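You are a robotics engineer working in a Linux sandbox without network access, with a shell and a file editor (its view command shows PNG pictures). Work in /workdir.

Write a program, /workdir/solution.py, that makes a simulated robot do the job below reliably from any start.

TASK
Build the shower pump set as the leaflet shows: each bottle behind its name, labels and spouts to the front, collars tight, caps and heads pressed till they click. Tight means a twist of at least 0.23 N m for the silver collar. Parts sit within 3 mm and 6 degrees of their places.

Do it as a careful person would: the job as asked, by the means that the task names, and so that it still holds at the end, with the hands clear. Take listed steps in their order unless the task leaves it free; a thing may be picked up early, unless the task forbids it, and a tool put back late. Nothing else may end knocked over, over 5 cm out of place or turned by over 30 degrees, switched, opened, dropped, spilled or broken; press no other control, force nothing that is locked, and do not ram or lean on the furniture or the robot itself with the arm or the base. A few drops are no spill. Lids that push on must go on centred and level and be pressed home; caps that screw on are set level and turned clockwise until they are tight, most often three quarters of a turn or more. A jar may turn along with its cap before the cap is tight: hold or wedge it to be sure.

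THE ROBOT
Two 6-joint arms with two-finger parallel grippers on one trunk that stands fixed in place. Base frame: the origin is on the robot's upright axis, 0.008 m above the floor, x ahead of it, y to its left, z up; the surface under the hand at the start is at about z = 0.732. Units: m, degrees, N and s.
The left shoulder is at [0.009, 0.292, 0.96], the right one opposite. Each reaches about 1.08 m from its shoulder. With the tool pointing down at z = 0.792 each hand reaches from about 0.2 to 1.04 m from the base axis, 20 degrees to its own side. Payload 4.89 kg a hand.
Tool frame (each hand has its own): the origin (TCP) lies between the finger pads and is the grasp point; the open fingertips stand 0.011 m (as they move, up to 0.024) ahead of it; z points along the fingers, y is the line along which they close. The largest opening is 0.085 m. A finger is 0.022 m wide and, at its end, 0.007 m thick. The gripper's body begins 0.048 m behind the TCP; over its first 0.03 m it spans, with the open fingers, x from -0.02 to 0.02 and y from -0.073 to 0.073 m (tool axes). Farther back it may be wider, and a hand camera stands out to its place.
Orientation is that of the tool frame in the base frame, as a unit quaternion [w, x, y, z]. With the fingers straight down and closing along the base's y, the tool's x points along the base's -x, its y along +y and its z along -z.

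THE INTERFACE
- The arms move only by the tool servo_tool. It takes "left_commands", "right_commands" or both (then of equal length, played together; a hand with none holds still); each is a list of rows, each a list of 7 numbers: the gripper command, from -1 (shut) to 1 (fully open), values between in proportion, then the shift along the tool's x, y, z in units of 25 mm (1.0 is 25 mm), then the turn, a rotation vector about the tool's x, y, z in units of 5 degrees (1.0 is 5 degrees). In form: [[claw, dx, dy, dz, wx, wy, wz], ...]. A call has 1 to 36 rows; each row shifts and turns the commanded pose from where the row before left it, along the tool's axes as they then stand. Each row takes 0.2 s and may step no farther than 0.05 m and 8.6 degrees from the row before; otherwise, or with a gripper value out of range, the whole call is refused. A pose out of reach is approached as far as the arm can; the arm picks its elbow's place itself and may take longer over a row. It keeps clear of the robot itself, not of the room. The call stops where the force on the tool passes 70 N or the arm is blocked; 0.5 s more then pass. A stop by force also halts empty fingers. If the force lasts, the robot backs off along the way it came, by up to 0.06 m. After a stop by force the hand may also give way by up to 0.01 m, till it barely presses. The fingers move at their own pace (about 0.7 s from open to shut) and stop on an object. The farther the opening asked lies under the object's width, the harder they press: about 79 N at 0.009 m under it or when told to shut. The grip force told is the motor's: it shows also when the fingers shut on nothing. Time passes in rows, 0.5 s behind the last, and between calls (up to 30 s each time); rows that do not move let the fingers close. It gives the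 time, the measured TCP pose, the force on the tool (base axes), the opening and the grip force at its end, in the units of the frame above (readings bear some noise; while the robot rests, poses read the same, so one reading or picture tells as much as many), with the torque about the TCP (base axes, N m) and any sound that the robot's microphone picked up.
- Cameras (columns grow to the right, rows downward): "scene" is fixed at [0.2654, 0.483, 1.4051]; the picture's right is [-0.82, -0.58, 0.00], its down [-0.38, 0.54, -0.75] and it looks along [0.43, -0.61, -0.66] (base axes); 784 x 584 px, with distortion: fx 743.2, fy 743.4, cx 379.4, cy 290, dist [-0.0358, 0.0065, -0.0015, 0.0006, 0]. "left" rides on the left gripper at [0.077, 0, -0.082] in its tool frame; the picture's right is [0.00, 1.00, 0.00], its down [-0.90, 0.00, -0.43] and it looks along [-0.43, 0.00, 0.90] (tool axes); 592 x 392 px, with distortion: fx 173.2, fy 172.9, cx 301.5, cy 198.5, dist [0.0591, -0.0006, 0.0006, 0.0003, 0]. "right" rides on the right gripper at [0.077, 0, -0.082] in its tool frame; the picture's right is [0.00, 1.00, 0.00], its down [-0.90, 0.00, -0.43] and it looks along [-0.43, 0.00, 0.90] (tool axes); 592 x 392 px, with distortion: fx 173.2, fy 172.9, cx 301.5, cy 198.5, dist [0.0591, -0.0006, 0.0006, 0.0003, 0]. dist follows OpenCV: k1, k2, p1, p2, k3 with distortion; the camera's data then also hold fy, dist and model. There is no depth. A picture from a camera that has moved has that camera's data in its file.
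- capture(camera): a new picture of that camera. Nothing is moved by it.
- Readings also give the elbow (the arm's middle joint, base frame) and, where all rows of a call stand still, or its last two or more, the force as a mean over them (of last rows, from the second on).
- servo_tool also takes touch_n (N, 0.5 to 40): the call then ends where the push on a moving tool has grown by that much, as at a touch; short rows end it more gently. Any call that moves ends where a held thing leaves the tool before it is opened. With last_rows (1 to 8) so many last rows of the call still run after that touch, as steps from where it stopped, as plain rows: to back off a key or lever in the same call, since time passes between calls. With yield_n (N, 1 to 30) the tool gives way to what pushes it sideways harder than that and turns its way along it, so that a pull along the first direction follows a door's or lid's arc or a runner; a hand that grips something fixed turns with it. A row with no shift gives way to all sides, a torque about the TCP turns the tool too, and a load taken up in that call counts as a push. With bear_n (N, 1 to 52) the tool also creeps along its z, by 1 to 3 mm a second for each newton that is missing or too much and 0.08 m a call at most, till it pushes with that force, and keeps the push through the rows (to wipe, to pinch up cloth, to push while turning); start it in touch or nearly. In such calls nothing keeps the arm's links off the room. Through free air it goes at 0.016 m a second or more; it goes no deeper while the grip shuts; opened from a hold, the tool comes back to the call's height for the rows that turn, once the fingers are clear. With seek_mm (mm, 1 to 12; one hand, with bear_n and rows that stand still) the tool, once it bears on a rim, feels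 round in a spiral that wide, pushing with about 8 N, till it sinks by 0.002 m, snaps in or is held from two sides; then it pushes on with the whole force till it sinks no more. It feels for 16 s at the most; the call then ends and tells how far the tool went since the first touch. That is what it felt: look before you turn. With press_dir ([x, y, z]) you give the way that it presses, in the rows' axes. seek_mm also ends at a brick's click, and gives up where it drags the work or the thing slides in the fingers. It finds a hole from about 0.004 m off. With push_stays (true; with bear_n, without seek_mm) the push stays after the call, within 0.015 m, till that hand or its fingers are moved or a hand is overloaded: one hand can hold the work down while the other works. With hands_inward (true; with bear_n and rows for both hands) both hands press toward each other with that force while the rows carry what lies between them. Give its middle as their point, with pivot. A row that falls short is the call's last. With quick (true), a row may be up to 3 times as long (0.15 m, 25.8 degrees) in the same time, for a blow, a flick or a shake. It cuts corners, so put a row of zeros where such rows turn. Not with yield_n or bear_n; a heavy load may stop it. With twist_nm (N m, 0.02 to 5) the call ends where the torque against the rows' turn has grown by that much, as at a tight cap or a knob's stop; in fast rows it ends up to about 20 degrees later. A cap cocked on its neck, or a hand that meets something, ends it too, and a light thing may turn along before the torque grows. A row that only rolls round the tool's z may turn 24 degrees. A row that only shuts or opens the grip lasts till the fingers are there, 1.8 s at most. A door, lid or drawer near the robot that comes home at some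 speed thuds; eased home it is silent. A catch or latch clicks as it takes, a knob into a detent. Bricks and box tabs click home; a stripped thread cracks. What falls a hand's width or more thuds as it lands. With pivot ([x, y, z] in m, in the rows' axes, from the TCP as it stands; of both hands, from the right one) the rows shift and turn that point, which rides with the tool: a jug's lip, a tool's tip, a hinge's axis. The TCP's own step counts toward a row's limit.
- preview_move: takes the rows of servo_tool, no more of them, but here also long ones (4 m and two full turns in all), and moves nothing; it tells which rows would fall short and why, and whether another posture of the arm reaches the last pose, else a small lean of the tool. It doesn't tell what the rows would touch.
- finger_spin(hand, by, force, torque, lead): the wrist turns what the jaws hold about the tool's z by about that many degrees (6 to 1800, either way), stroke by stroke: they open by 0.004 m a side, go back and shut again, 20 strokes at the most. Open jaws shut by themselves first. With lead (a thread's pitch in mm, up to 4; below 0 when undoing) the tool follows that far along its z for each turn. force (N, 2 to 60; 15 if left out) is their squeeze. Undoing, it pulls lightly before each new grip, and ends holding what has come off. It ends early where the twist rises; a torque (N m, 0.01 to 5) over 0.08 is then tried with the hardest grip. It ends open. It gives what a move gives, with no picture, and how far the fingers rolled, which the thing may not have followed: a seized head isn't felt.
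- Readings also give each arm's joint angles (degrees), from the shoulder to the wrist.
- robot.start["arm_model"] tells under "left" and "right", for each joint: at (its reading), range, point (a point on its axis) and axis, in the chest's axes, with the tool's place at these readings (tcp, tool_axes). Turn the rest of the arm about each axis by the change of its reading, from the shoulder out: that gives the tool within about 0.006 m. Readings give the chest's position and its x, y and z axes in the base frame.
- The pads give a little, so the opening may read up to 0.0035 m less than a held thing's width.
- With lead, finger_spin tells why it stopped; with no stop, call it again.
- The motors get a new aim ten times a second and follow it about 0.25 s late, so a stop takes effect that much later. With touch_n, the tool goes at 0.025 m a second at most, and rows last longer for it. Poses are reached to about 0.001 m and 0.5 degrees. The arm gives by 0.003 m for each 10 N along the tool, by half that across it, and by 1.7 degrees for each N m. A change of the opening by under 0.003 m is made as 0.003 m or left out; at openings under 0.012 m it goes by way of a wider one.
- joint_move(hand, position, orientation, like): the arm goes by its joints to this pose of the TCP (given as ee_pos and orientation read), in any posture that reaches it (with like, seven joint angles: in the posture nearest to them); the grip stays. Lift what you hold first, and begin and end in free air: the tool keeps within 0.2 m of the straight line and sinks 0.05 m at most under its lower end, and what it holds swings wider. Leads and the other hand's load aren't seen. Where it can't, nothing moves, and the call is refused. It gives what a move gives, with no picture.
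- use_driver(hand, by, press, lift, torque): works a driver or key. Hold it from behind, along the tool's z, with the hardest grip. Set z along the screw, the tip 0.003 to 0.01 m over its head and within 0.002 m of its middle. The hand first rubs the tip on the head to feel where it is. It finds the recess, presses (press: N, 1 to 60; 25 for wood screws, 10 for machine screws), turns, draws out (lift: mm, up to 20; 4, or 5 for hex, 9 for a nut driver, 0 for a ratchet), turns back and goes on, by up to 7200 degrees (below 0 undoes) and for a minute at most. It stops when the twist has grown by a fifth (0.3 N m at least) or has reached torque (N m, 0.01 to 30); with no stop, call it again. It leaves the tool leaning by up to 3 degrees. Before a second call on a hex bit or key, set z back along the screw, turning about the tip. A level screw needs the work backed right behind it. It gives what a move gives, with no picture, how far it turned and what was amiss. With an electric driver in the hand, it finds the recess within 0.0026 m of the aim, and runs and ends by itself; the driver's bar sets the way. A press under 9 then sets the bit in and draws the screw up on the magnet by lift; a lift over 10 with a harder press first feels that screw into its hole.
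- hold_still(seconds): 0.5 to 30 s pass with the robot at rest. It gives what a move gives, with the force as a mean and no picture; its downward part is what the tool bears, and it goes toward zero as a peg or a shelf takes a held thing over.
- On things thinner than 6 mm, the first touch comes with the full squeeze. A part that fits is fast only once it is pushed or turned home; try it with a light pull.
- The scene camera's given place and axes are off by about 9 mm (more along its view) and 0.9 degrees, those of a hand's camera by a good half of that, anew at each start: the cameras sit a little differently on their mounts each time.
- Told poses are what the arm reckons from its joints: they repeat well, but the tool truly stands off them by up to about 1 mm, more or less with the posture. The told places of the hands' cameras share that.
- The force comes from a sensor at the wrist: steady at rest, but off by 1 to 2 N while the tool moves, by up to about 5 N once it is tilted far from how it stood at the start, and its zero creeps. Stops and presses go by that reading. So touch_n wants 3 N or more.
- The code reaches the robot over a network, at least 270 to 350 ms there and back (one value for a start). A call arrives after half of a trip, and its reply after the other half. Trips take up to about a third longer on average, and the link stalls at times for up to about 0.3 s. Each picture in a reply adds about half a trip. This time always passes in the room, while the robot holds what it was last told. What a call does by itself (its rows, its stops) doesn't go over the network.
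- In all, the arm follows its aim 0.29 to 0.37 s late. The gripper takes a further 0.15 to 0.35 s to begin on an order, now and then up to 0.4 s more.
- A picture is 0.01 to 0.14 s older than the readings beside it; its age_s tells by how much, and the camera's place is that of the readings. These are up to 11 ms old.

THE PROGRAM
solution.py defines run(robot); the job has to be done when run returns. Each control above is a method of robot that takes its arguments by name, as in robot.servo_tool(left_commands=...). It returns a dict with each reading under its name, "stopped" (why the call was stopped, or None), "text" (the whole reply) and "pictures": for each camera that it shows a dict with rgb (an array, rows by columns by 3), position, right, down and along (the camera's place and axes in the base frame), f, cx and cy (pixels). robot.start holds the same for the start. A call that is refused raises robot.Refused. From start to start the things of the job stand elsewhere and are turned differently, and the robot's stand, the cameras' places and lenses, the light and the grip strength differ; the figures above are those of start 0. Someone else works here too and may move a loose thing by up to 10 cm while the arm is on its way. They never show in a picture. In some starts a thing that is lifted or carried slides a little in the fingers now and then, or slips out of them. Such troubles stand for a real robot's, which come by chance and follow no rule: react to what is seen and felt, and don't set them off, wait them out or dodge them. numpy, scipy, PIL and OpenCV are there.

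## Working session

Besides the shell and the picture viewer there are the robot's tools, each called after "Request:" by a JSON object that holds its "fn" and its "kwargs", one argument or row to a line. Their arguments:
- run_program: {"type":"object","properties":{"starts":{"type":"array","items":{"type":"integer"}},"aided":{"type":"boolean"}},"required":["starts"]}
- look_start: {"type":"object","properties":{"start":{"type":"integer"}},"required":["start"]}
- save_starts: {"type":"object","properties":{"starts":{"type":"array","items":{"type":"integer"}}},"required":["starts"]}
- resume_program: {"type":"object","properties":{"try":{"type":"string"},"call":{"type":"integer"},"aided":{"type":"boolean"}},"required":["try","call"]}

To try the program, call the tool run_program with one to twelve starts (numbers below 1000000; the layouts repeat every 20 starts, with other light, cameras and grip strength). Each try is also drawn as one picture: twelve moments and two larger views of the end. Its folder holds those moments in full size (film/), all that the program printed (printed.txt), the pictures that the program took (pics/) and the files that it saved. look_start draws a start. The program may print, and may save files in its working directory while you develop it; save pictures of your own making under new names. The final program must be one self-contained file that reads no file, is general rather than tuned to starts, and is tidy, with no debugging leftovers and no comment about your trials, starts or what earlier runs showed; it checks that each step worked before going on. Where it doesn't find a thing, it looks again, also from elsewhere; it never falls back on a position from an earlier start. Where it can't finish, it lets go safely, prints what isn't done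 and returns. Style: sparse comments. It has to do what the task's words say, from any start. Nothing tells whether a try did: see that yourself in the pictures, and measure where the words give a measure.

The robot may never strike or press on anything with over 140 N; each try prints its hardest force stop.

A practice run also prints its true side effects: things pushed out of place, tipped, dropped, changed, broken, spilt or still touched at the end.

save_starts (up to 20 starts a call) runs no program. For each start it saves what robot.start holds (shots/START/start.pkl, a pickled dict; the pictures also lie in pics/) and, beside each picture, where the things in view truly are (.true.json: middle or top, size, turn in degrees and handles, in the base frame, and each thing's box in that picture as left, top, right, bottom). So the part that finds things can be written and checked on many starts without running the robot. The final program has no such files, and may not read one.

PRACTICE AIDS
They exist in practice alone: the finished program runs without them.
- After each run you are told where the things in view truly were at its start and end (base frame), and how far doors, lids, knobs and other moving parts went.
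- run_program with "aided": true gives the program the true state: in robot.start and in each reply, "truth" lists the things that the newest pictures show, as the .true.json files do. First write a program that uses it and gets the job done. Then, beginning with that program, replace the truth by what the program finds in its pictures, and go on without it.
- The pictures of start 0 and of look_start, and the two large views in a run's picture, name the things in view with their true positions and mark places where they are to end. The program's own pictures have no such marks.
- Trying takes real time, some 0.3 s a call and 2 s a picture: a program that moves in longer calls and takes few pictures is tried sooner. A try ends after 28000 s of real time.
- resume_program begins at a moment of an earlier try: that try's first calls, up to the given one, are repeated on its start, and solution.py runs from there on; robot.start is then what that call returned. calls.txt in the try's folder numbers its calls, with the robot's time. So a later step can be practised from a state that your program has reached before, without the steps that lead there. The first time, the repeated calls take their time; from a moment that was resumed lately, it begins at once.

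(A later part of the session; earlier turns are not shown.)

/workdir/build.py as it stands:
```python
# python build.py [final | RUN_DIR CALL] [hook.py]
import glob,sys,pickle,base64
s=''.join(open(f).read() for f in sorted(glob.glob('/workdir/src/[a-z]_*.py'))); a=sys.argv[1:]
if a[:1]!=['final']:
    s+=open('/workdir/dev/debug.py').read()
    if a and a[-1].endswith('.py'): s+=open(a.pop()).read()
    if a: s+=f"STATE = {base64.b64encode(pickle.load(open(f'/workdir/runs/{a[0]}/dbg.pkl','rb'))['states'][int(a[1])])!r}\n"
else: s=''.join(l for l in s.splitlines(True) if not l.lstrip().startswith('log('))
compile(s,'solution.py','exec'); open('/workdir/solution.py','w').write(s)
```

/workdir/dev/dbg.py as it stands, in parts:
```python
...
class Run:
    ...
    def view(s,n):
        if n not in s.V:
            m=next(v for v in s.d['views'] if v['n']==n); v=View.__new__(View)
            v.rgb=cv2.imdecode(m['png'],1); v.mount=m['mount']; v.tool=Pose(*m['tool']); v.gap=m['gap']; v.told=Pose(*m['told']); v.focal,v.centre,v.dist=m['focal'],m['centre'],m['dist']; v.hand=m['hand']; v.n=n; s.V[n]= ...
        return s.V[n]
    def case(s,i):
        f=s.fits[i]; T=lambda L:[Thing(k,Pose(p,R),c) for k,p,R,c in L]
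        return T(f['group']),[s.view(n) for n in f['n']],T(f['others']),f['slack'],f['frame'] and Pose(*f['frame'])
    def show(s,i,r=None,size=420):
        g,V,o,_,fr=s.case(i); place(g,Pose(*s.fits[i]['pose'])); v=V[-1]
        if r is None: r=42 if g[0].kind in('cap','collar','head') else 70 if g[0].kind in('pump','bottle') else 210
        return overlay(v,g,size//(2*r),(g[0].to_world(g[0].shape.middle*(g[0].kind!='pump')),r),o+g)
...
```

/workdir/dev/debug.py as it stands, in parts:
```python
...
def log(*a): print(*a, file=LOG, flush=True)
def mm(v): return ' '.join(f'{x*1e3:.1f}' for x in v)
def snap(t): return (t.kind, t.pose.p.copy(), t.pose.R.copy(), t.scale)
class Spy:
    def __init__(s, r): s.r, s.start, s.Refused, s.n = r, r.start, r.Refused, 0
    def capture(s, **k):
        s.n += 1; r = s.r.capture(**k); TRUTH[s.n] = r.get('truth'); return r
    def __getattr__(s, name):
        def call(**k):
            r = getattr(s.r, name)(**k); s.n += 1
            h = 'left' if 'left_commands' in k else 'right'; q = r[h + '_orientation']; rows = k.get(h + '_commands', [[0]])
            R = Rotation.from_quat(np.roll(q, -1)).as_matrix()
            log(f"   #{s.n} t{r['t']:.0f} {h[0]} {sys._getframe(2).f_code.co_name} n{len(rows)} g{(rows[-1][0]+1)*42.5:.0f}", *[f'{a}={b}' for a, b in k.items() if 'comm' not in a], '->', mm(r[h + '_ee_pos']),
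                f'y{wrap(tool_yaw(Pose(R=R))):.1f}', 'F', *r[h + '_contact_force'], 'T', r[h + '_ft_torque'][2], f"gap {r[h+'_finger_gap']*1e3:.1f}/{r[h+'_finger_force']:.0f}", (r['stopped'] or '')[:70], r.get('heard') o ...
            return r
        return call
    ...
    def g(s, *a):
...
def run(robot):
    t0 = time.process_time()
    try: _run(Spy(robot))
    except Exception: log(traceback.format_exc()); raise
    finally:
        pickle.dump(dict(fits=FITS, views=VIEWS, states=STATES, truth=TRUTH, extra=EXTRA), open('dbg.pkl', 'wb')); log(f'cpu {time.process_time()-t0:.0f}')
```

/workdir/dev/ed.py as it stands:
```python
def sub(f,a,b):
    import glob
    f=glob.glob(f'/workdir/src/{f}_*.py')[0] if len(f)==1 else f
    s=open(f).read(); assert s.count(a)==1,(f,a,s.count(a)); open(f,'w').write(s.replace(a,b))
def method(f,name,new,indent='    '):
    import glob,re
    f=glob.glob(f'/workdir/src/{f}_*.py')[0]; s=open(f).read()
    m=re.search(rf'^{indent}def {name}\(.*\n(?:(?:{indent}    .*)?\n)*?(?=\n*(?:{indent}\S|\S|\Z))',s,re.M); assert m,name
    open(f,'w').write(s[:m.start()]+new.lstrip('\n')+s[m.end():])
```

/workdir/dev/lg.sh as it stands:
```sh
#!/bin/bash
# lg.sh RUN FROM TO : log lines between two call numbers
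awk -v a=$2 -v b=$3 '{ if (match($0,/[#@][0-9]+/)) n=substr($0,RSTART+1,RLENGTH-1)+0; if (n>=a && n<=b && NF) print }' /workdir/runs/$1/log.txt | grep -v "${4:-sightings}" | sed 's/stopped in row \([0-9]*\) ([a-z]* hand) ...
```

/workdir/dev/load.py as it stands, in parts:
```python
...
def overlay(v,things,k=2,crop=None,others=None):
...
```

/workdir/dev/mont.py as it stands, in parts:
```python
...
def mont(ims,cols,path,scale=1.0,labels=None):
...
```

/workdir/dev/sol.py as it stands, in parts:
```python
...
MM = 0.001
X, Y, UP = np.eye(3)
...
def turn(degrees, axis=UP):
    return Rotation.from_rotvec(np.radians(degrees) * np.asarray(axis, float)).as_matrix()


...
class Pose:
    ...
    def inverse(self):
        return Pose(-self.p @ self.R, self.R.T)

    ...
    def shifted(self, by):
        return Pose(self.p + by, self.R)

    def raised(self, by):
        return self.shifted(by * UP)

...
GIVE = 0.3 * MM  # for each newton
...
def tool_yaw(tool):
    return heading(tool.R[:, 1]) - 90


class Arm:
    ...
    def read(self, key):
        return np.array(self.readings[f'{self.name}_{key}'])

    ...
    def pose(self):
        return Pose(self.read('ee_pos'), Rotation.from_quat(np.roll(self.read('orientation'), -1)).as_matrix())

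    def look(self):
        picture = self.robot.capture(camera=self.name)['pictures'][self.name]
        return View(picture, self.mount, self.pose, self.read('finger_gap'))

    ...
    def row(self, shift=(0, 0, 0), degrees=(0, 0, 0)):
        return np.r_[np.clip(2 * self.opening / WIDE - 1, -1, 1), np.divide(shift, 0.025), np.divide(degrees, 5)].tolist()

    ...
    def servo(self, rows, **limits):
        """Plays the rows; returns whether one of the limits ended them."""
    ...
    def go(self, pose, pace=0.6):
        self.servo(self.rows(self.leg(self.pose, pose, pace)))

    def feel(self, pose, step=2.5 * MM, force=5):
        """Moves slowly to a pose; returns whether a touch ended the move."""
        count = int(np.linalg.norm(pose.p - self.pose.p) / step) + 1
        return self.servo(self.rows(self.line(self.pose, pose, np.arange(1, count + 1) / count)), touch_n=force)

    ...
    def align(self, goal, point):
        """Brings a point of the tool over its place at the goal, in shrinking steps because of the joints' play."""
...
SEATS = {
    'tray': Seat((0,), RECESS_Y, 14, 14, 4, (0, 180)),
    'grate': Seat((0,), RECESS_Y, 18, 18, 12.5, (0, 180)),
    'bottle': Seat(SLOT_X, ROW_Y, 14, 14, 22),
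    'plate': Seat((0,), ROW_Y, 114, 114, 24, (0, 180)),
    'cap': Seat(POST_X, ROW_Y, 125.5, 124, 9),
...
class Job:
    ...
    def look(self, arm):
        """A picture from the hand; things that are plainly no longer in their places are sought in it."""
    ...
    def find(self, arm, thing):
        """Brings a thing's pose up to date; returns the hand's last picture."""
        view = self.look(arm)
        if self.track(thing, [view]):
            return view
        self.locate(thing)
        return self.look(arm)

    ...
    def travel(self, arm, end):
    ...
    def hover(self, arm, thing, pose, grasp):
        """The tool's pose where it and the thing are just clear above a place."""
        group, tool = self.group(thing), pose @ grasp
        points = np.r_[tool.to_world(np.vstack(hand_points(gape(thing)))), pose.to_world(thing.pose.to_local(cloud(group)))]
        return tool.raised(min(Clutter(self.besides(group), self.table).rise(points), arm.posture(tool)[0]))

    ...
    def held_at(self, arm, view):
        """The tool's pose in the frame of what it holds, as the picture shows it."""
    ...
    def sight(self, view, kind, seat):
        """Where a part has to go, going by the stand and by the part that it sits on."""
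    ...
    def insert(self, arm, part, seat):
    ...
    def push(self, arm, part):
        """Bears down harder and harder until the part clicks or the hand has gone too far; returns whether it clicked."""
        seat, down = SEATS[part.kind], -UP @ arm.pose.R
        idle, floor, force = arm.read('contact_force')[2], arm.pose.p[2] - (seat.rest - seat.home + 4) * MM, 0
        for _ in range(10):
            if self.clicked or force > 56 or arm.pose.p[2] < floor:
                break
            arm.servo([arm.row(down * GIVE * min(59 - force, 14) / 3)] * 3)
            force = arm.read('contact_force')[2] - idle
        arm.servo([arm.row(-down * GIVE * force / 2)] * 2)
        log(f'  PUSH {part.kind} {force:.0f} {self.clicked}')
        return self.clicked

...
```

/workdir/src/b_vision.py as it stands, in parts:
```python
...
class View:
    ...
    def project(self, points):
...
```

```bash
cd /workdir && grep -l "hardest at 14[1-9]\|hardest at 1[5-9][0-9]\|hardest at 2[0-9][0-9]" runs/0*/printed.txt runs/0*/log.txt 2>/dev/null | tr '\n' ' '; cat > /tmp/v3.py <<'EOF'
import sys; sys.path.insert(0,'dev')
from dbg import *
R=Run('022_start53'); g=R.case(109)[0]; ims=[R.show(109,35)]; L=['53 cap']
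for n in (144,146,148):
    v=R.view(n); x,y=v.project(g[0].middle).round().astype(int); ims.append(cv2.resize(v.rgb[y-35:y+35,x-35:x+35],None,fx=6,fy=6,interpolation=cv2.INTER_CUBIC)); L.append(str(n))
R=Run('022_start52'); I=[i for i,f in enumerate(R.fits) if f['who']=='held_at' and f['group'][0][0]=='head'][-18]
for i,r in ((I,52),(I+2,210),(I+3,52),(I+15,52)): ims.append(R.show(i,r)); L.append(f"{i} {R.fits[i]['who']} {R.fits[i]['shown']:.2f}")
mont(ims,4,'pics/m.png',labels=L)
EOF
python /tmp/v3.py; n=$(grep "== install.*head 2" runs/022_start52/log.txt | grep -o "@[0-9]*" | tr -d @); dev/lg.sh 022_start52 $((n+6)) 530 "align\| go \|r -\?[0-9.]* -\?[1-9]" | grep -v "sight stand" | cut -c1-85 | awk 'NR<22 || /feel|push/'
```

```text
runs/005_start0/printed.txt #470 t1224 r grip n1 g12 -> 631.5 -470.1 764.8 y9.1 F 0.0 0.2 0.7 T -0.01 gap 21.2/43
insert @470 right head 630.9 -470.2 736.9 y-81 t0 [59.4 32.6 165.8 y0 t0]
#471 t1232 r travel n34 g12 -> 497.6 -92.8 952.1 y164.8 F -0.2 -0.1 0.4 T 0.0 gap 21.
fit284 @472 track stand 0.65 d 0.1 -0.2 -0.0 r 0.0 -0.0 -0.0
fit285 @472 held_at head 0.70 d 0.6 -0.2 -0.1 r -0.0 0.6 0.5
fit286 @472 held_at head 0.72 d 1.1 -0.1 -0.8 r -0.0 0.7 0.6
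fit288 @472 sight pump 0.48 d -0.3 -0.3 -0.0 r -0.0 0.0 0.0
fit289 @474 held_at head 0.67 d 0.4 0.3 -0.0 r 0.0 0.2 -0.3
fit292 @474 sight pump 0.46 d -0.2 -0.2 -0.0 r -0.0 0.0 0.0
#478 t1242 r feel n6 g12 -> 498.5 -93.3 932.7 y164.9 F -0.6 0.0 1.4 T -0.01 gap 21.2/
fit293 @480 held_at head 0.69 d -0.3 -0.1 -0.1 r -0.0 0.1 0.4
fit294 @480 held_at head 0.70 d -0.2 -0.1 -0.2 r -0.0 0.1 0.5
fit296 @480 sight pump 0.49 d 0.3 0.2 0.0 r 0.0 -0.0 0.0
#484 t1250 r feel n6 g12 -> 498.0 -94.0 932.6 y164.3 F 0.2 0.4 2.1 T -0.01 gap 21.2/4
fit297 @486 held_at head 0.70 d -0.1 0.0 -0.1 r 0.0 -0.0 -0.1
fit298 @486 held_at head 0.70 d 0.2 0.0 -0.5 r 0.0 -0.5 -0.0
fit300 @486 sight pump 0.49 d 0.4 0.2 0.0 r 0.0 -0.0 -0.0
#490 t1258 r feel n6 g12 -> 498.4 -92.4 932.7 y164.3 F 0.2 0.1 2.3 T -0.02 gap 21.2/4
fit301 @492 held_at head 0.70 d 0.2 0.1 -0.0 r 0.0 -0.1 0.0
fit302 @492 held_at head 0.71 d 0.6 0.1 -0.4 r 0.0 -0.8 0.0
fit304 @492 sight pump 0.45 d 0.2 -0.1 -0.0 r -0.0 -0.0 -0.0
#495 t1266 r feel n7 g12 -> 499.3 -94.0 932.8 y164.3 F -0.5 0.2 1.8 T -0.02 gap 21.2/
#499 t1271 r feel n7 g12 -> 498.0 -93.5 932.8 y164.4 F 0.4 0.3 1.9 T -0.02 gap 21.2/4
#505 t1280 r feel n6 g12 -> 498.9 -93.1 932.6 y164.5 F -0.9 -0.1 1.8 T -0.03 gap 21.2
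#510 t1287 r feel n7 g12 -> 498.3 -94.4 932.8 y164.3 F -0.3 0.8 2.2 T -0.02 gap 21.2/
#516 t1295 r feel n6 g12 -> 497.4 -93.1 932.8 y164.2 F -0.3 0.0 2.0 T -0.02 gap 21.2/
#521 t1302 r feel n7 g12 -> 500.0 -94.3 932.4 y164.2 F -0.2 0.9 2.3 T -0.01 gap 21.2/
#522 t1304 r push n3 g12 -> 500.1 -94.2 931.8 y164.2 F -0.7 0.6 8.0 T -0.02 gap 21.2/
#523 t1306 r push n3 g12 -> 499.9 -94.5 929.6 y164.2 F -0.8 1.7 13.5 T -0.02 gap 21.2
#524 t1307 r push n3 g12 -> 500.2 -94.1 928.5 y164.2 F -2.0 0.9 20.2 T -0.02 gap 21.2
#525 t1309 r push n3 g12 -> 500.5 -94.0 927.6 y164.2 F -4.2 0.0 27.8 T -0.02 gap 21.2
#526 t1311 r push n3 g12 -> 500.4 -94.2 923.6 y164.2 F -3.9 -0.1 28.7 T -0.01 gap 21.
#527 t1312 r push n2 g12 -> 500.3 -94.4 923.6 y164.3 F -0.8 1.5 9.7 T -0.01 gap 21.2/
```

View /workdir/pics/m.png

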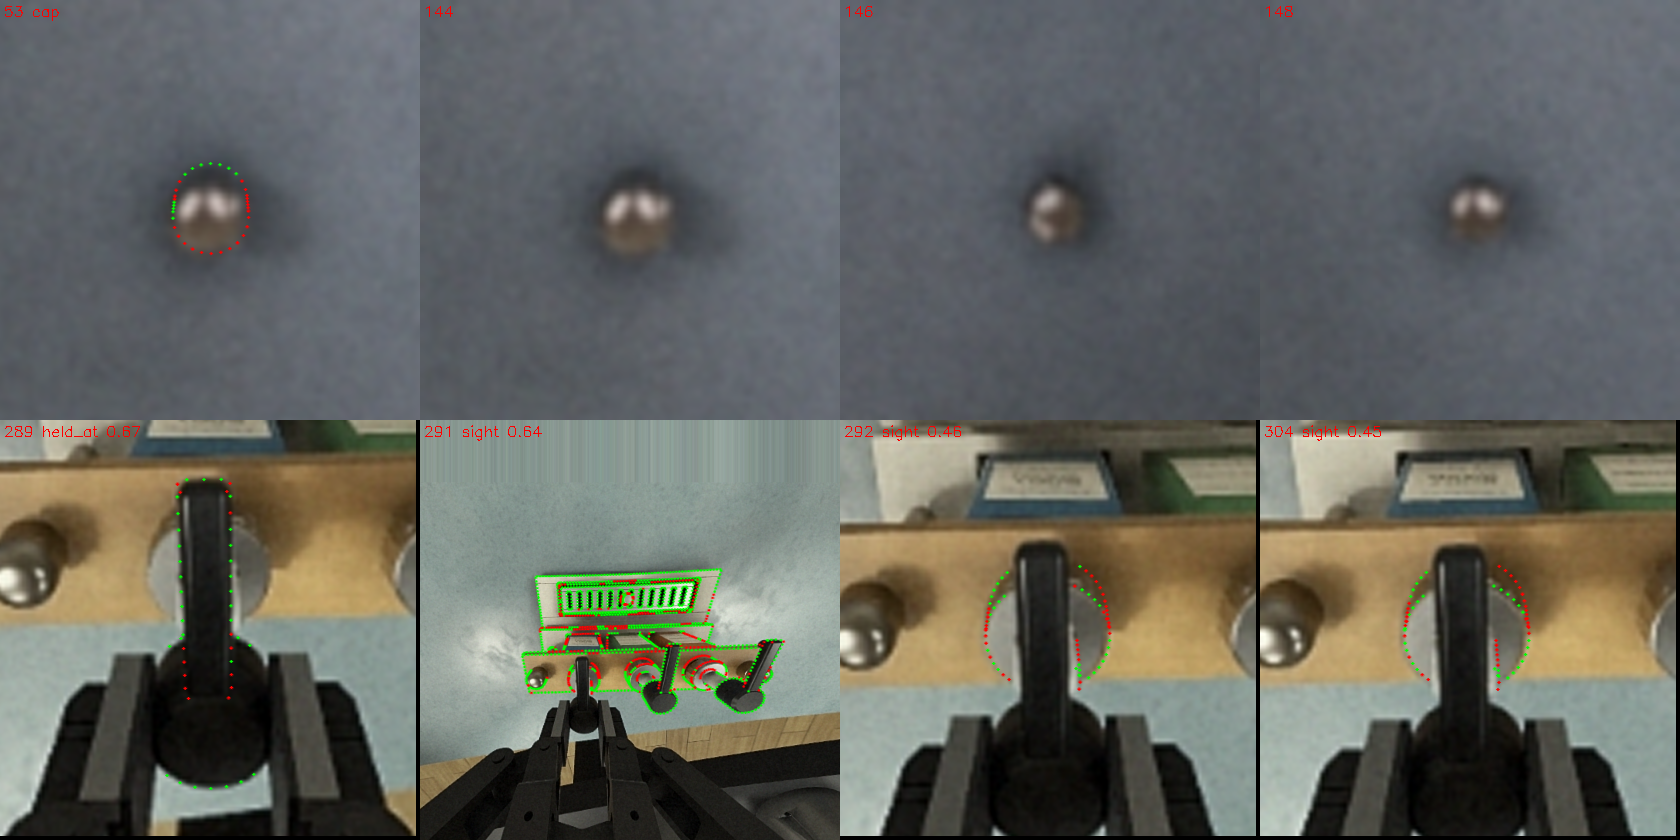

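```bash
cd /workdir && cat > dev/h_seek.py <<'EOF'
def insert(s, arm, part, seat):
    entry = SEATS[part.kind].entry * MM * s.scale
    s.travel(arm, s.hover(arm, part, s.stand.pose @ seat, part.pose.inverse() @ arm.pose))
    view = s.find(arm, s.stand); grasp = s.held_at(arm, view); tool = s.sight(view, part.kind, seat) @ grasp
    arm.go(tool.raised(entry+.011))
    view = s.look(arm); grasp = s.held_at(arm, view); tool = s.sight(view, part.kind, seat) @ grasp
    T=turn(tool_yaw(tool))
    def rel(): return mm((arm.pose.p-tool.p)@T)
    def touch(dx,dy):
        t=tool.shifted(T@np.array([dx,dy,0])*MM); arm.go(t.raised(entry+.007)); arm.align(t,grasp.inverse().p); arm.feel(arm.pose.raised(t.p[2]-arm.pose.p[2]-.004))
    def up(): arm.go(arm.pose.raised(tool.p[2]+entry+.007-arm.pose.p[2]))
    if part.kind=='head':
        for dx,dy in ((0,0),(1,0),(2,0),(3,0),(-1,0),(-2,0),(-3,0),(0,1.5),(0,-1.5),(0,2.5),(0,-2.5)):
            touch(dx,dy); a=rel(); arm.servo([arm.row(UP*GIVE*12/3)]*3)
            print(dx,dy,'|',a,'|',rel(),arm.read('contact_force')[2]); up()
    for dx,dy in ((3,1),(0,0),(-2,-2.5)):
        touch(dx,dy); a=rel(); t0=s.readings['t']
        arm.servo([arm.row()]*3,bear_n=10,seek_mm=4,press_dir=(-UP@arm.pose.R).tolist())
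        print('seek',dx,dy,'|',a,'|',rel(),f"{s.readings['t']-t0:.1f}s",arm.read('contact_force'),s.readings['stopped']); up()
        view = s.look(arm); grasp = s.held_at(arm, view); new = s.sight(view, part.kind, seat) @ grasp; print('  moved',mm((new.p-tool.p)@T)); tool=new
    raise SystemExit
Job.insert=insert
EOF
grep "== install.*head 2" runs/022_start52/log.txt; python build.py 022_start52 $(grep "== install.*head 2" runs/022_start52/log.txt | grep -o "@[0-9]*" | tr -d @) dev/h_seek.py
```

```text
== install @464 head 2
```

```bash
cd /workdir && python - <<'EOF'
import sys; sys.path.insert(0,'dev')
from ed import *
sub('dev/debug.py',"    except Exception: log(traceback","    except Done: pass\n    except Exception: log(traceback")
sub('dev/debug.py',"class Spy:","class Done(Exception): pass\nclass Spy:")
sub('dev/h_seek.py','raise SystemExit','raise Done')
EOF
python build.py 022_start52 464 dev/h_seek.py
```

```text
(no output)
```

Request:
{"fn": "resume_program", "kwargs": {
  "try": "022_start52",
  "call": 464
}}

```text
start 52: the program ran to its end; ended at 1414 s after 97 calls; force stops 0; side effects: ps head3 is still touched; picture: runs/023_start52/film.png
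truly, at the start (base frame, m): pump stand middle [0.766, -0.197, 0.802], turned 75.0 degrees; black drip tray middle [0.554, -0.218, 0.745], turned 53.0 degrees; drip grate middle [0.422, -0.416, 0.748], turned 41.0 degrees; shampoo refill bottle middle [0.85, 0.079, 0.796], turned -102.0 degrees; white pump middle [0.762, -0.417, 0.823], turned -111.0 degrees; conditioner refill bottle middle [0.743, -0.015, 0.796], turned -119.0 degrees; white pump middle [0.746, -0.457, 0.823], turned -111.0 degrees; body wash refill bottle middle [0.779, 0.076, 0.796], turned -104.0 degrees; white pump middle [0.73, -0.498, 0.823], turned -111.0 degrees; bamboo top plate middle [0.513, 0.166, 0.742], turned -109.0 degrees; silver collar middle [0.665, -0.048, 0.745], turned -62.0 degrees; black pump head middle [0.565, -0.344, 0.747], turned -82.0 degrees; silver collar middle [0.657, 0.028, 0.745], turned -98.0 degrees; black pump head middle [0.645, -0.387, 0.747], turned -93.0 degrees; silver collar middle [0.65, 0.132, 0.745], turned 14.0 degrees; black pump head middle [0.615, -0.474, 0.747], turned -81.0 degrees
truly, at the end (base frame, m): pump stand middle [0.52, -0.157, 0.802], turned 73.0 degrees; black drip tray middle [0.553, -0.167, 0.759], turned -107.0 degrees; drip grate middle [0.552, -0.166, 0.766], turned -107.0 degrees; shampoo refill bottle middle [0.471, -0.205, 0.81], turned 73.0 degrees; white pump middle [0.471, -0.205, 0.835], turned -49.0 degrees; conditioner refill bottle middle [0.489, -0.148, 0.81], turned 73.0 degrees; white pump middle [0.488, -0.148, 0.835], turned -47.0 degrees; body wash refill bottle middle [0.506, -0.091, 0.81], turned 73.0 degrees; white pump middle [0.506, -0.091, 0.835], turned -19.0 degrees; bamboo top plate middle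 [0.489, -0.148, 0.851], turned 73.0 degrees; silver collar middle [0.471, -0.205, 0.868], turned 165.0 degrees; black pump head middle [0.487, -0.21, 0.906], turned 73.0 degrees; silver collar middle [0.489, -0.148, 0.868], turned 172.0 degrees; black pump head middle [0.504, -0.153, 0.906], turned 73.0 degrees; silver collar middle [0.506, -0.091, 0.868], turned -64.0 degrees; black pump head middle [0.522, -0.101, 0.918], turned 74.0 degrees
0 0 | 0.2 0.2 2.5 | -0.2 -0.0 1.4 8.3
1 0 | 0.1 0.2 2.2 | 0.2 0.4 1.6 8.0
2 0 | 1.4 -0.2 2.4 | 1.8 -0.4 1.4 6.8
3 0 | 2.8 0.3 3.3 | 2.6 0.1 3.3 7.6
-1 0 | -1.3 0.3 2.3 | -1.5 0.1 1.8 7.2
-2 0 | -1.8 0.1 2.2 | -1.5 -0.1 1.4 8.3
-3 0 | -2.4 0.1 2.3 | -3.1 -0.1 1.7 7.1
0 1.5 | -0.4 0.8 2.3 | -0.3 1.1 1.5 7.8
0 -1.5 | -0.5 -1.2 2.2 | -0.8 -1.3 1.3 7.9
0 2.5 | 0.1 2.8 3.5 | -0.1 2.6 3.4 9.8
0 -2.5 | -0.4 -2.3 2.5 | 0.0 -2.5 1.4 8.2
seek 3 1 | 2.8 0.7 3.4 | 2.2 -3.3 -0.5 17.6s [ -0.1 -11.2   8.5] None
  moved -1.4 -0.8 -0.1
seek 0 0 | -0.3 0.3 2.4 | -0.2 -2.2 0.8 17.7s [ 0.7 -7.9  7.7] None
  moved -4.5 -0.2 0.1
seek -2 -2.5 | -1.3 -2.1 2.5 | -0.9 -1.3 0.8 17.7s [-0.3 10.   5.4] None
  moved -0.3 -2.4 -0.0
```

```bash
cd /workdir; cat > /tmp/v3.py <<'EOF'
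import sys; sys.path.insert(0,'dev')
from dbg import *
R=Run('022_start51'); ims=[];L=[]
for i,r in ((276,52),(281,52),(282,52),(285,52),(284,105),(287,52),(288,52)): ims.append(R.show(i,r)); L.append(f"{i} {R.fits[i]['who']} {R.fits[i]['shown']:.2f}")
v=R.view(366); g=R.case(285)[0]; ims.append(overlay(v,g,4,(g[1].middle+.01*UP,52),g)); L.append('366')
mont(ims,4,'pics/m.png',labels=L)
import re
for d in sorted(glob.glob('runs/022*')):
    for b in open(d+'/log.txt').read().split('\n== install')[1:]:
        if b.split()[1]!='head': continue
        rows=[l.split('->')[1].split() for l in b.split('\n release')[0].split('\n insert')[1].split('\n') if ' feel ' in l or ' push n3' in l]
        k=len([l for l in b.split('\n release')[0].split('\n') if ' push n3' in l]); rows=rows[-k-1:]
        z0=float(re.findall(r'grip n1.*-> \S+ \S+ (\S+)',b)[0])+float(re.findall(r'insert.*\[\S+ \S+ (\S+)',b)[0])
        print(d[-2:],' '.join(f'{float(r[2])-z0:.1f}/{float(r[7]):.0f}' for r in rows),end=' | ')
    print()
EOF
python /tmp/v3.py
```

```text
Traceback (most recent call last):
  File "/tmp/v3.py", line 5, in <module>
    v=R.view(366); g=R.case(285)[0]; ims.append(overlay(v,g,4,(g[1].middle+.01*UP,52),g)); L.append('366')
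  File "/workdir/dev/dbg.py", line 7, in view
    m=next(v for v in s.d['views'] if v['n']==n); v=View.__new__(View)
StopIteration
```

View /workdir/pics/m.png

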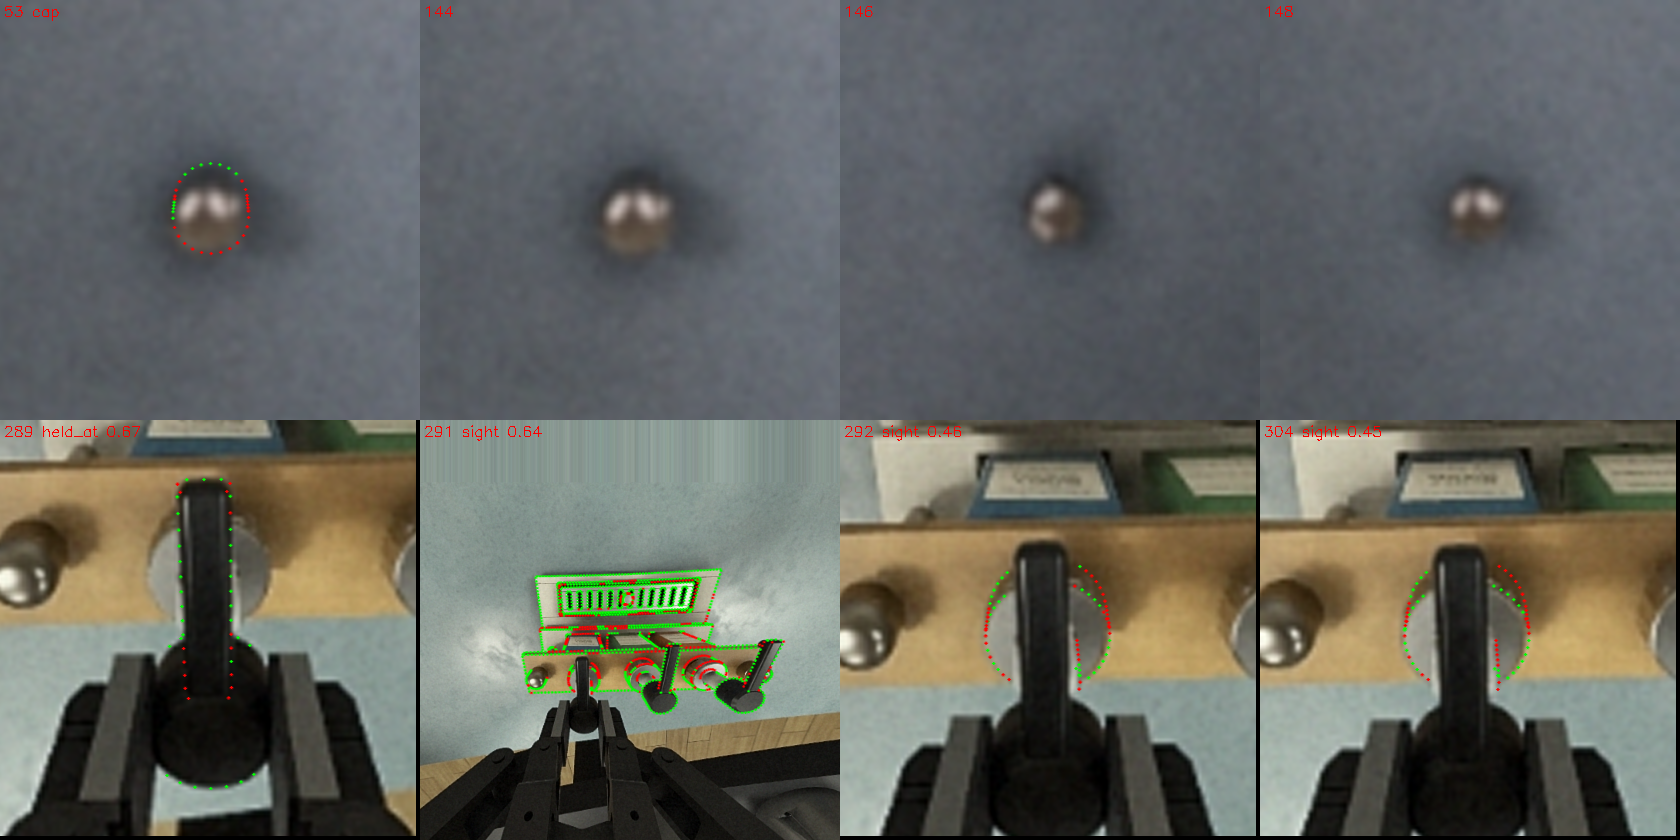

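```bash
cd /workdir && sed -i 's/R.view(366)/R.view(367)/; s/mont(ims,4,.pics\/m.png.,/mont(ims,4,"pics\/m.png",.8,/' /tmp/v3.py && python /tmp/v3.py
```

```text
44 -1.4/4 -3.5/9 -7.3/9 | 44 -1.9/4 -4.5/4 -7.4/9 | 44 -1.8/4 -5.4/5 -7.5/11 | 
45 -1.2/1 -1.6/8 -3.0/12 -6.8/13 | 45 -0.2/1 -0.2/6 -1.8/11 -3.3/17 -7.0/17 | 45 -0.4/-0 -0.6/6 -2.0/10 -6.5/10 | 
46 -1.2/1 -2.0/8 -4.8/11 -7.3/15 | 46 -0.7/1 -1.6/8 -3.2/14 -7.2/14 | 46 -0.7/-0 -1.1/9 -2.3/15 -5.5/17 -6.9/22 | 


51 -1.7/4 -6.1/6 | 51 1.8/1 1.7/8 1.8/15 1.7/22 1.6/30 1.4/37 -11.8/23 | 51 -1.0/4 -4.3/7 -6.9/11 | 
52 1.8/2 0.8/8 -0.9/13 -2.2/21 -6.5/21 | 52 1.9/2 1.4/8 -0.9/14 -2.1/21 -2.8/28 -7.0/28 | 52 1.8/2 1.2/8 -1.0/14 -2.1/20 -3.0/28 -7.0/29 | 

54 -1.1/0 -2.2/8 -6.1/7 | 54 -0.9/-0 -1.9/6 -6.4/7 | 54 0.4/2 -0.2/9 -5.3/6 | 
55 0.7/2 -1.0/5 -2.4/11 -6.8/11 | 55 1.1/2 -0.2/8 -2.4/14 -3.2/20 -6.9/22 | 55 1.5/2 -0.1/8 -2.1/14 -7.0/13 | 
56 0.3/-0 -0.1/8 -1.7/13 -3.0/19 -7.3/20 | 56 0.6/2 0.2/7 -2.2/12 -2.8/19 -3.9/26 -7.9/26 | 56 0.5/2 0.2/8 -2.3/15 -3.4/21 -7.6/22 | 
```

View /workdir/pics/m.png

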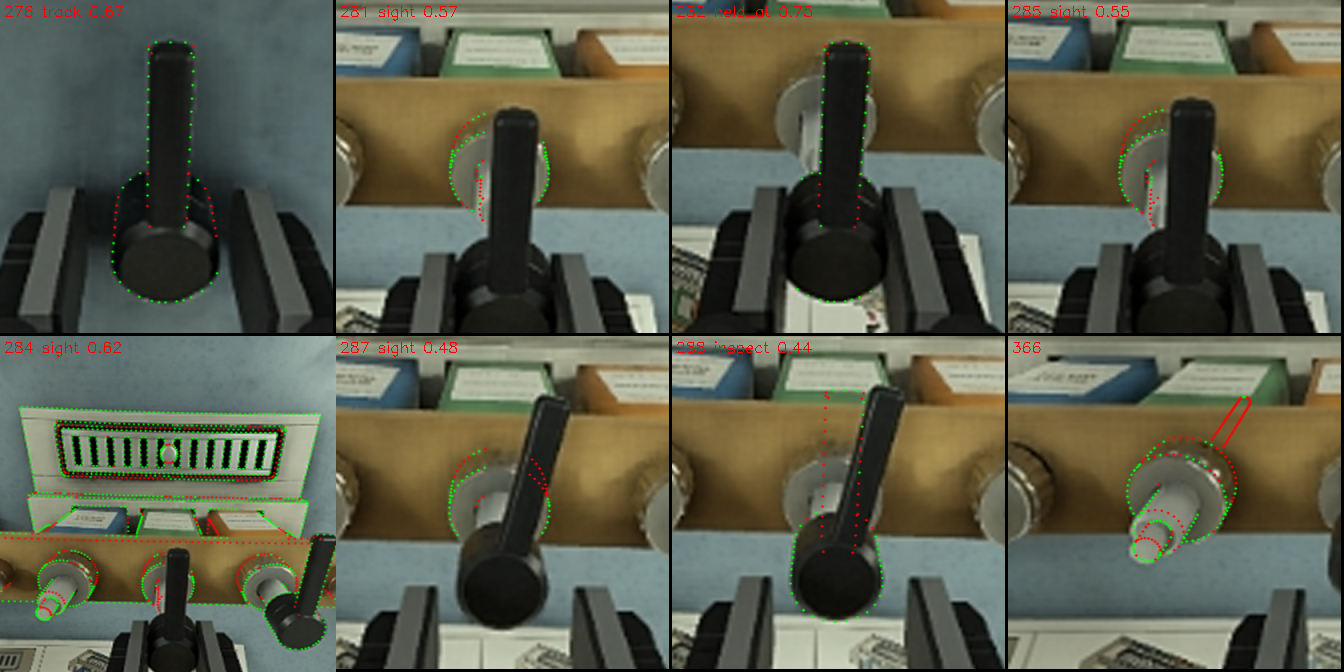

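```bash
cd /workdir && X="align\|sight\|landings\|park\|held_at\| go "; dev/lg.sh 022_start57 76 112 "$X" | cut -c1-125 | grep -v "travel n1"; grep LOCATE runs/022_start57/log.txt | head -3; dev/lg.sh 022_start57 149 157 "$X" | cut -c1-125; python - <<'EOF'
import pickle,numpy as np
d=pickle.load(open('runs/022_start57/dbg.pkl','rb'))
for n in list(d['states'])[2:4]:
    s=pickle.loads(d['states'][n])
    for k,p,R,c,col in s['things']:
        if k=='bottle': print(n,p.round(2),round(np.degrees(np.arctan2(R[1,0],R[0,0]))),{a:(len(b),round(float(np.median(b)),2)) for a,b in col.items() if b})
EOF
```

```text
#76 t182 l feel n7 g0 -> 699.4 -42.0 795.5 y64.8 F 0.5 0.8 -8.4 T 0.04 gap 6.6/92 STOP7 touch
release @76 left
#77 t183 l grip n1 g15 -> 699.6 -42.1 795.6 y64.7 F 0.2 0.1 0.3 T 0.0 gap 15.0/0  
fit44 @79 track stand 0.67 d 0.2 0.5 0.0 r 0.0 -0.0 -0.4
pick @79 left bottle 741.1 326.2 747.0 y20 t0 [0.0 0.0 125.1 y90 t180]
#80 t192 l travel n26 g33 -> 740.3 327.2 915.0 y-69.9 F 0.1 -0.2 -0.1 T 0.0 gap 33.3/0  
fit45 @81 track bottle 0.70 d 0.8 -0.5 0.0 r 0.0 0.0 -0.5
#83 t197 l feel n8 g33 -> 741.8 325.5 872.0 y-70.5 F -0.1 0.3 0.5 T 0.03 gap 33.3/0  
fit46 @84 track bottle 0.61 d -0.0 0.3 0.0 r 0.0 0.0 0.1
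#85 t199 l grip n1 g18 -> 741.8 325.5 872.2 y-70.9 F -0.2 0.2 0.5 T 0.03 gap 22.7/52  
insert @85 left bottle 741.8 325.6 747.0 y20 t0 [-59.3 32.5 13.4 y180 t0]
#86 t205 l travel n21 g18 -> 750.7 0.6 1000.7 y-25.4 F 0.0 0.4 -0.5 T 0.02 gap 22.7/53  
fit47 @87 track stand 0.69 d 0.8 -0.7 0.0 r 0.0 0.0 0.0
#89 t211 l feel n15 g18 -> 748.4 -1.2 918.9 y-25.9 F -0.3 -0.1 -0.2 T 0.02 gap 22.7/53  
#94 t219 l feel n14 g18 -> 750.0 0.0 885.8 y-25.9 F 0.1 0.4 0.7 T 0.01 gap 22.7/53 STOP14 touch
release @94 left
#95 t220 l grip n1 g31 -> 750.0 0.0 885.8 y-25.9 F 0.1 0.7 0.5 T 0.01 gap 30.8/0  
inspect @96 left bottle 750.1 -0.9 760.6 y65 t0 [-59.3 32.5 13.4 y180 t0]
fit55 @97 inspect bottle 0.54 d -1.2 -0.0 -0.5 r -0.2 0.0 -1.2
OFF bottle 0.2 -0.5 0.0 -1.1
TROUBLE ('bottle', 0) the label is not at the front
== install @97 bottle 0
relocate @97 stand 694.9 -40.3 747.9 y-115 t0
pick @97 left stand 694.9 -40.3 747.9 y-115 t0 [2.8 5.3 49.4 y180 t170]
fit56 @99 track stand 0.74 d 0.6 0.6 0.0 r -0.0 0.0 0.0
#101 t237 l feel n8 g17 -> 698.9 -46.1 797.7 y-115.2 F -0.1 0.5 0.4 T 0.02 gap 16.4/0  
fit57 @102 track stand 0.69 d 0.3 -0.4 0.0 r 0.0 -0.0 0.0
#103 t240 l grip n1 g0 -> 698.8 -46.0 797.8 y-115.2 F 0.6 0.5 0.4 T 0.04 gap 6.6/92  
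set_down @103 left [440.0 -175.0 747.0 y-115 t0]
#104 t249 l travel n36 g0 -> 444.9 -179.8 883.8 y-115.1 F 0.8 0.1 -10.5 T 0.04 gap 6.6/92  
#105 t252 l travel n9 g0 -> 445.1 -180.6 817.4 y-115.1 F 0.0 0.3 -10.3 T 0.03 gap 6.6/92  
fit58 @106 track head 0.03 d -1.7 0.0 -0.0 r 0.0 0.0 -0.3
#108 t255 l feel n2 g0 -> 444.5 -180.1 805.1 y-115.1 F 0.0 0.3 -11.0 T 0.02 gap 6.6/92  
#109 t257 l feel n7 g0 -> 444.1 -179.9 798.3 y-114.6 F -0.3 -0.3 -9.1 T 0.03 gap 6.6/91 STOP7 touch
release @109 left
#110 t259 l grip n1 g15 -> 444.4 -179.9 798.4 y-114.7 F -0.1 0.5 -0.1 T 0.02 gap 15.0/0  
fit65 @112 track stand 0.64 d -0.3 0.8 0.0 r -0.0 0.0 0.8
pick @112 left bottle 749.0 -0.4 761.5 y64 t0 [0.0 0.0 125.1 y-0 t180]
  LOCATE bottle 0.51 tilt 0 at [ 495. -133.  760.] views [143, 145, 147]
  LOCATE stand 0.48 tilt 0 at [ 439. -174.  747.] views [166, 168, 170]
#150 t365 l travel n36 g17 -> 438.3 -80.2 938.8 y-100.0 F 0.4 0.7 -0.1 T 0.0 gap 17.1/0  
#151 t367 l travel n8 g17 -> 446.7 -179.7 918.7 y-114.3 F 0.2 0.9 -0.4 T 0.0 gap 17.1/0  
fit71 @152 track stand 0.74 d 0.1 -0.1 -0.0 r -0.0 -0.0 -0.1
#154 t374 l feel n7 g17 -> 444.3 -179.5 796.0 y-114.9 F 0.6 0.0 0.4 T 0.04 gap 17.1/0  
fit72 @155 track stand 0.66 d -0.1 -0.1 0.0 r 0.0 -0.0 0.2
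#156 t376 l grip n1 g0 -> 444.2 -179.5 796.2 y-114.6 F 0.7 -0.2 0.4 T 0.2 gap 6.6/91  
set_down @156 left [695.0 -40.0 747.0 y-114 t0]
#157 t379 l travel n36 g0 -> 444.7 -179.7 861.0 y-114.6 F 0.1 0.3 -0.6 T 0.0 gap 0.0/68 STOP5 held thing left the tool; the c
TROUBLE ('bottle', 0) the part slipped out
locate @157 stand 441.0 -175.1 811.8 y-115 t0
65 [0.74 0.33 0.75] 20 {90: (2, -0.0), 'body': (4, 1.1), 0: (2, 0.04)}
65 [0.71 0.18 0.75] 6 {90: (5, 0.44), 'body': (9, -0.69), 0: (3, -0.02), 180: (1, -0.01)}
65 [0.79 0.13 0.75] 63 {180: (4, 0.24), 'body': (9, -0.09), 90: (5, -0.0)}
97 [ 0.75 -0.    0.76] 64 {90: (2, -0.0), 'body': (8, 1.12), 0: (2, 0.04), 180: (4, 0.09)}
97 [0.71 0.18 0.75] 6 {90: (5, 0.44), 'body': (12, -0.73), 0: (6, -0.04), 180: (1, -0.01)}
97 [0.79 0.13 0.75] 63 {180: (4, 0.24), 'body': (12, -0.08), 90: (8, -0.0)}
```

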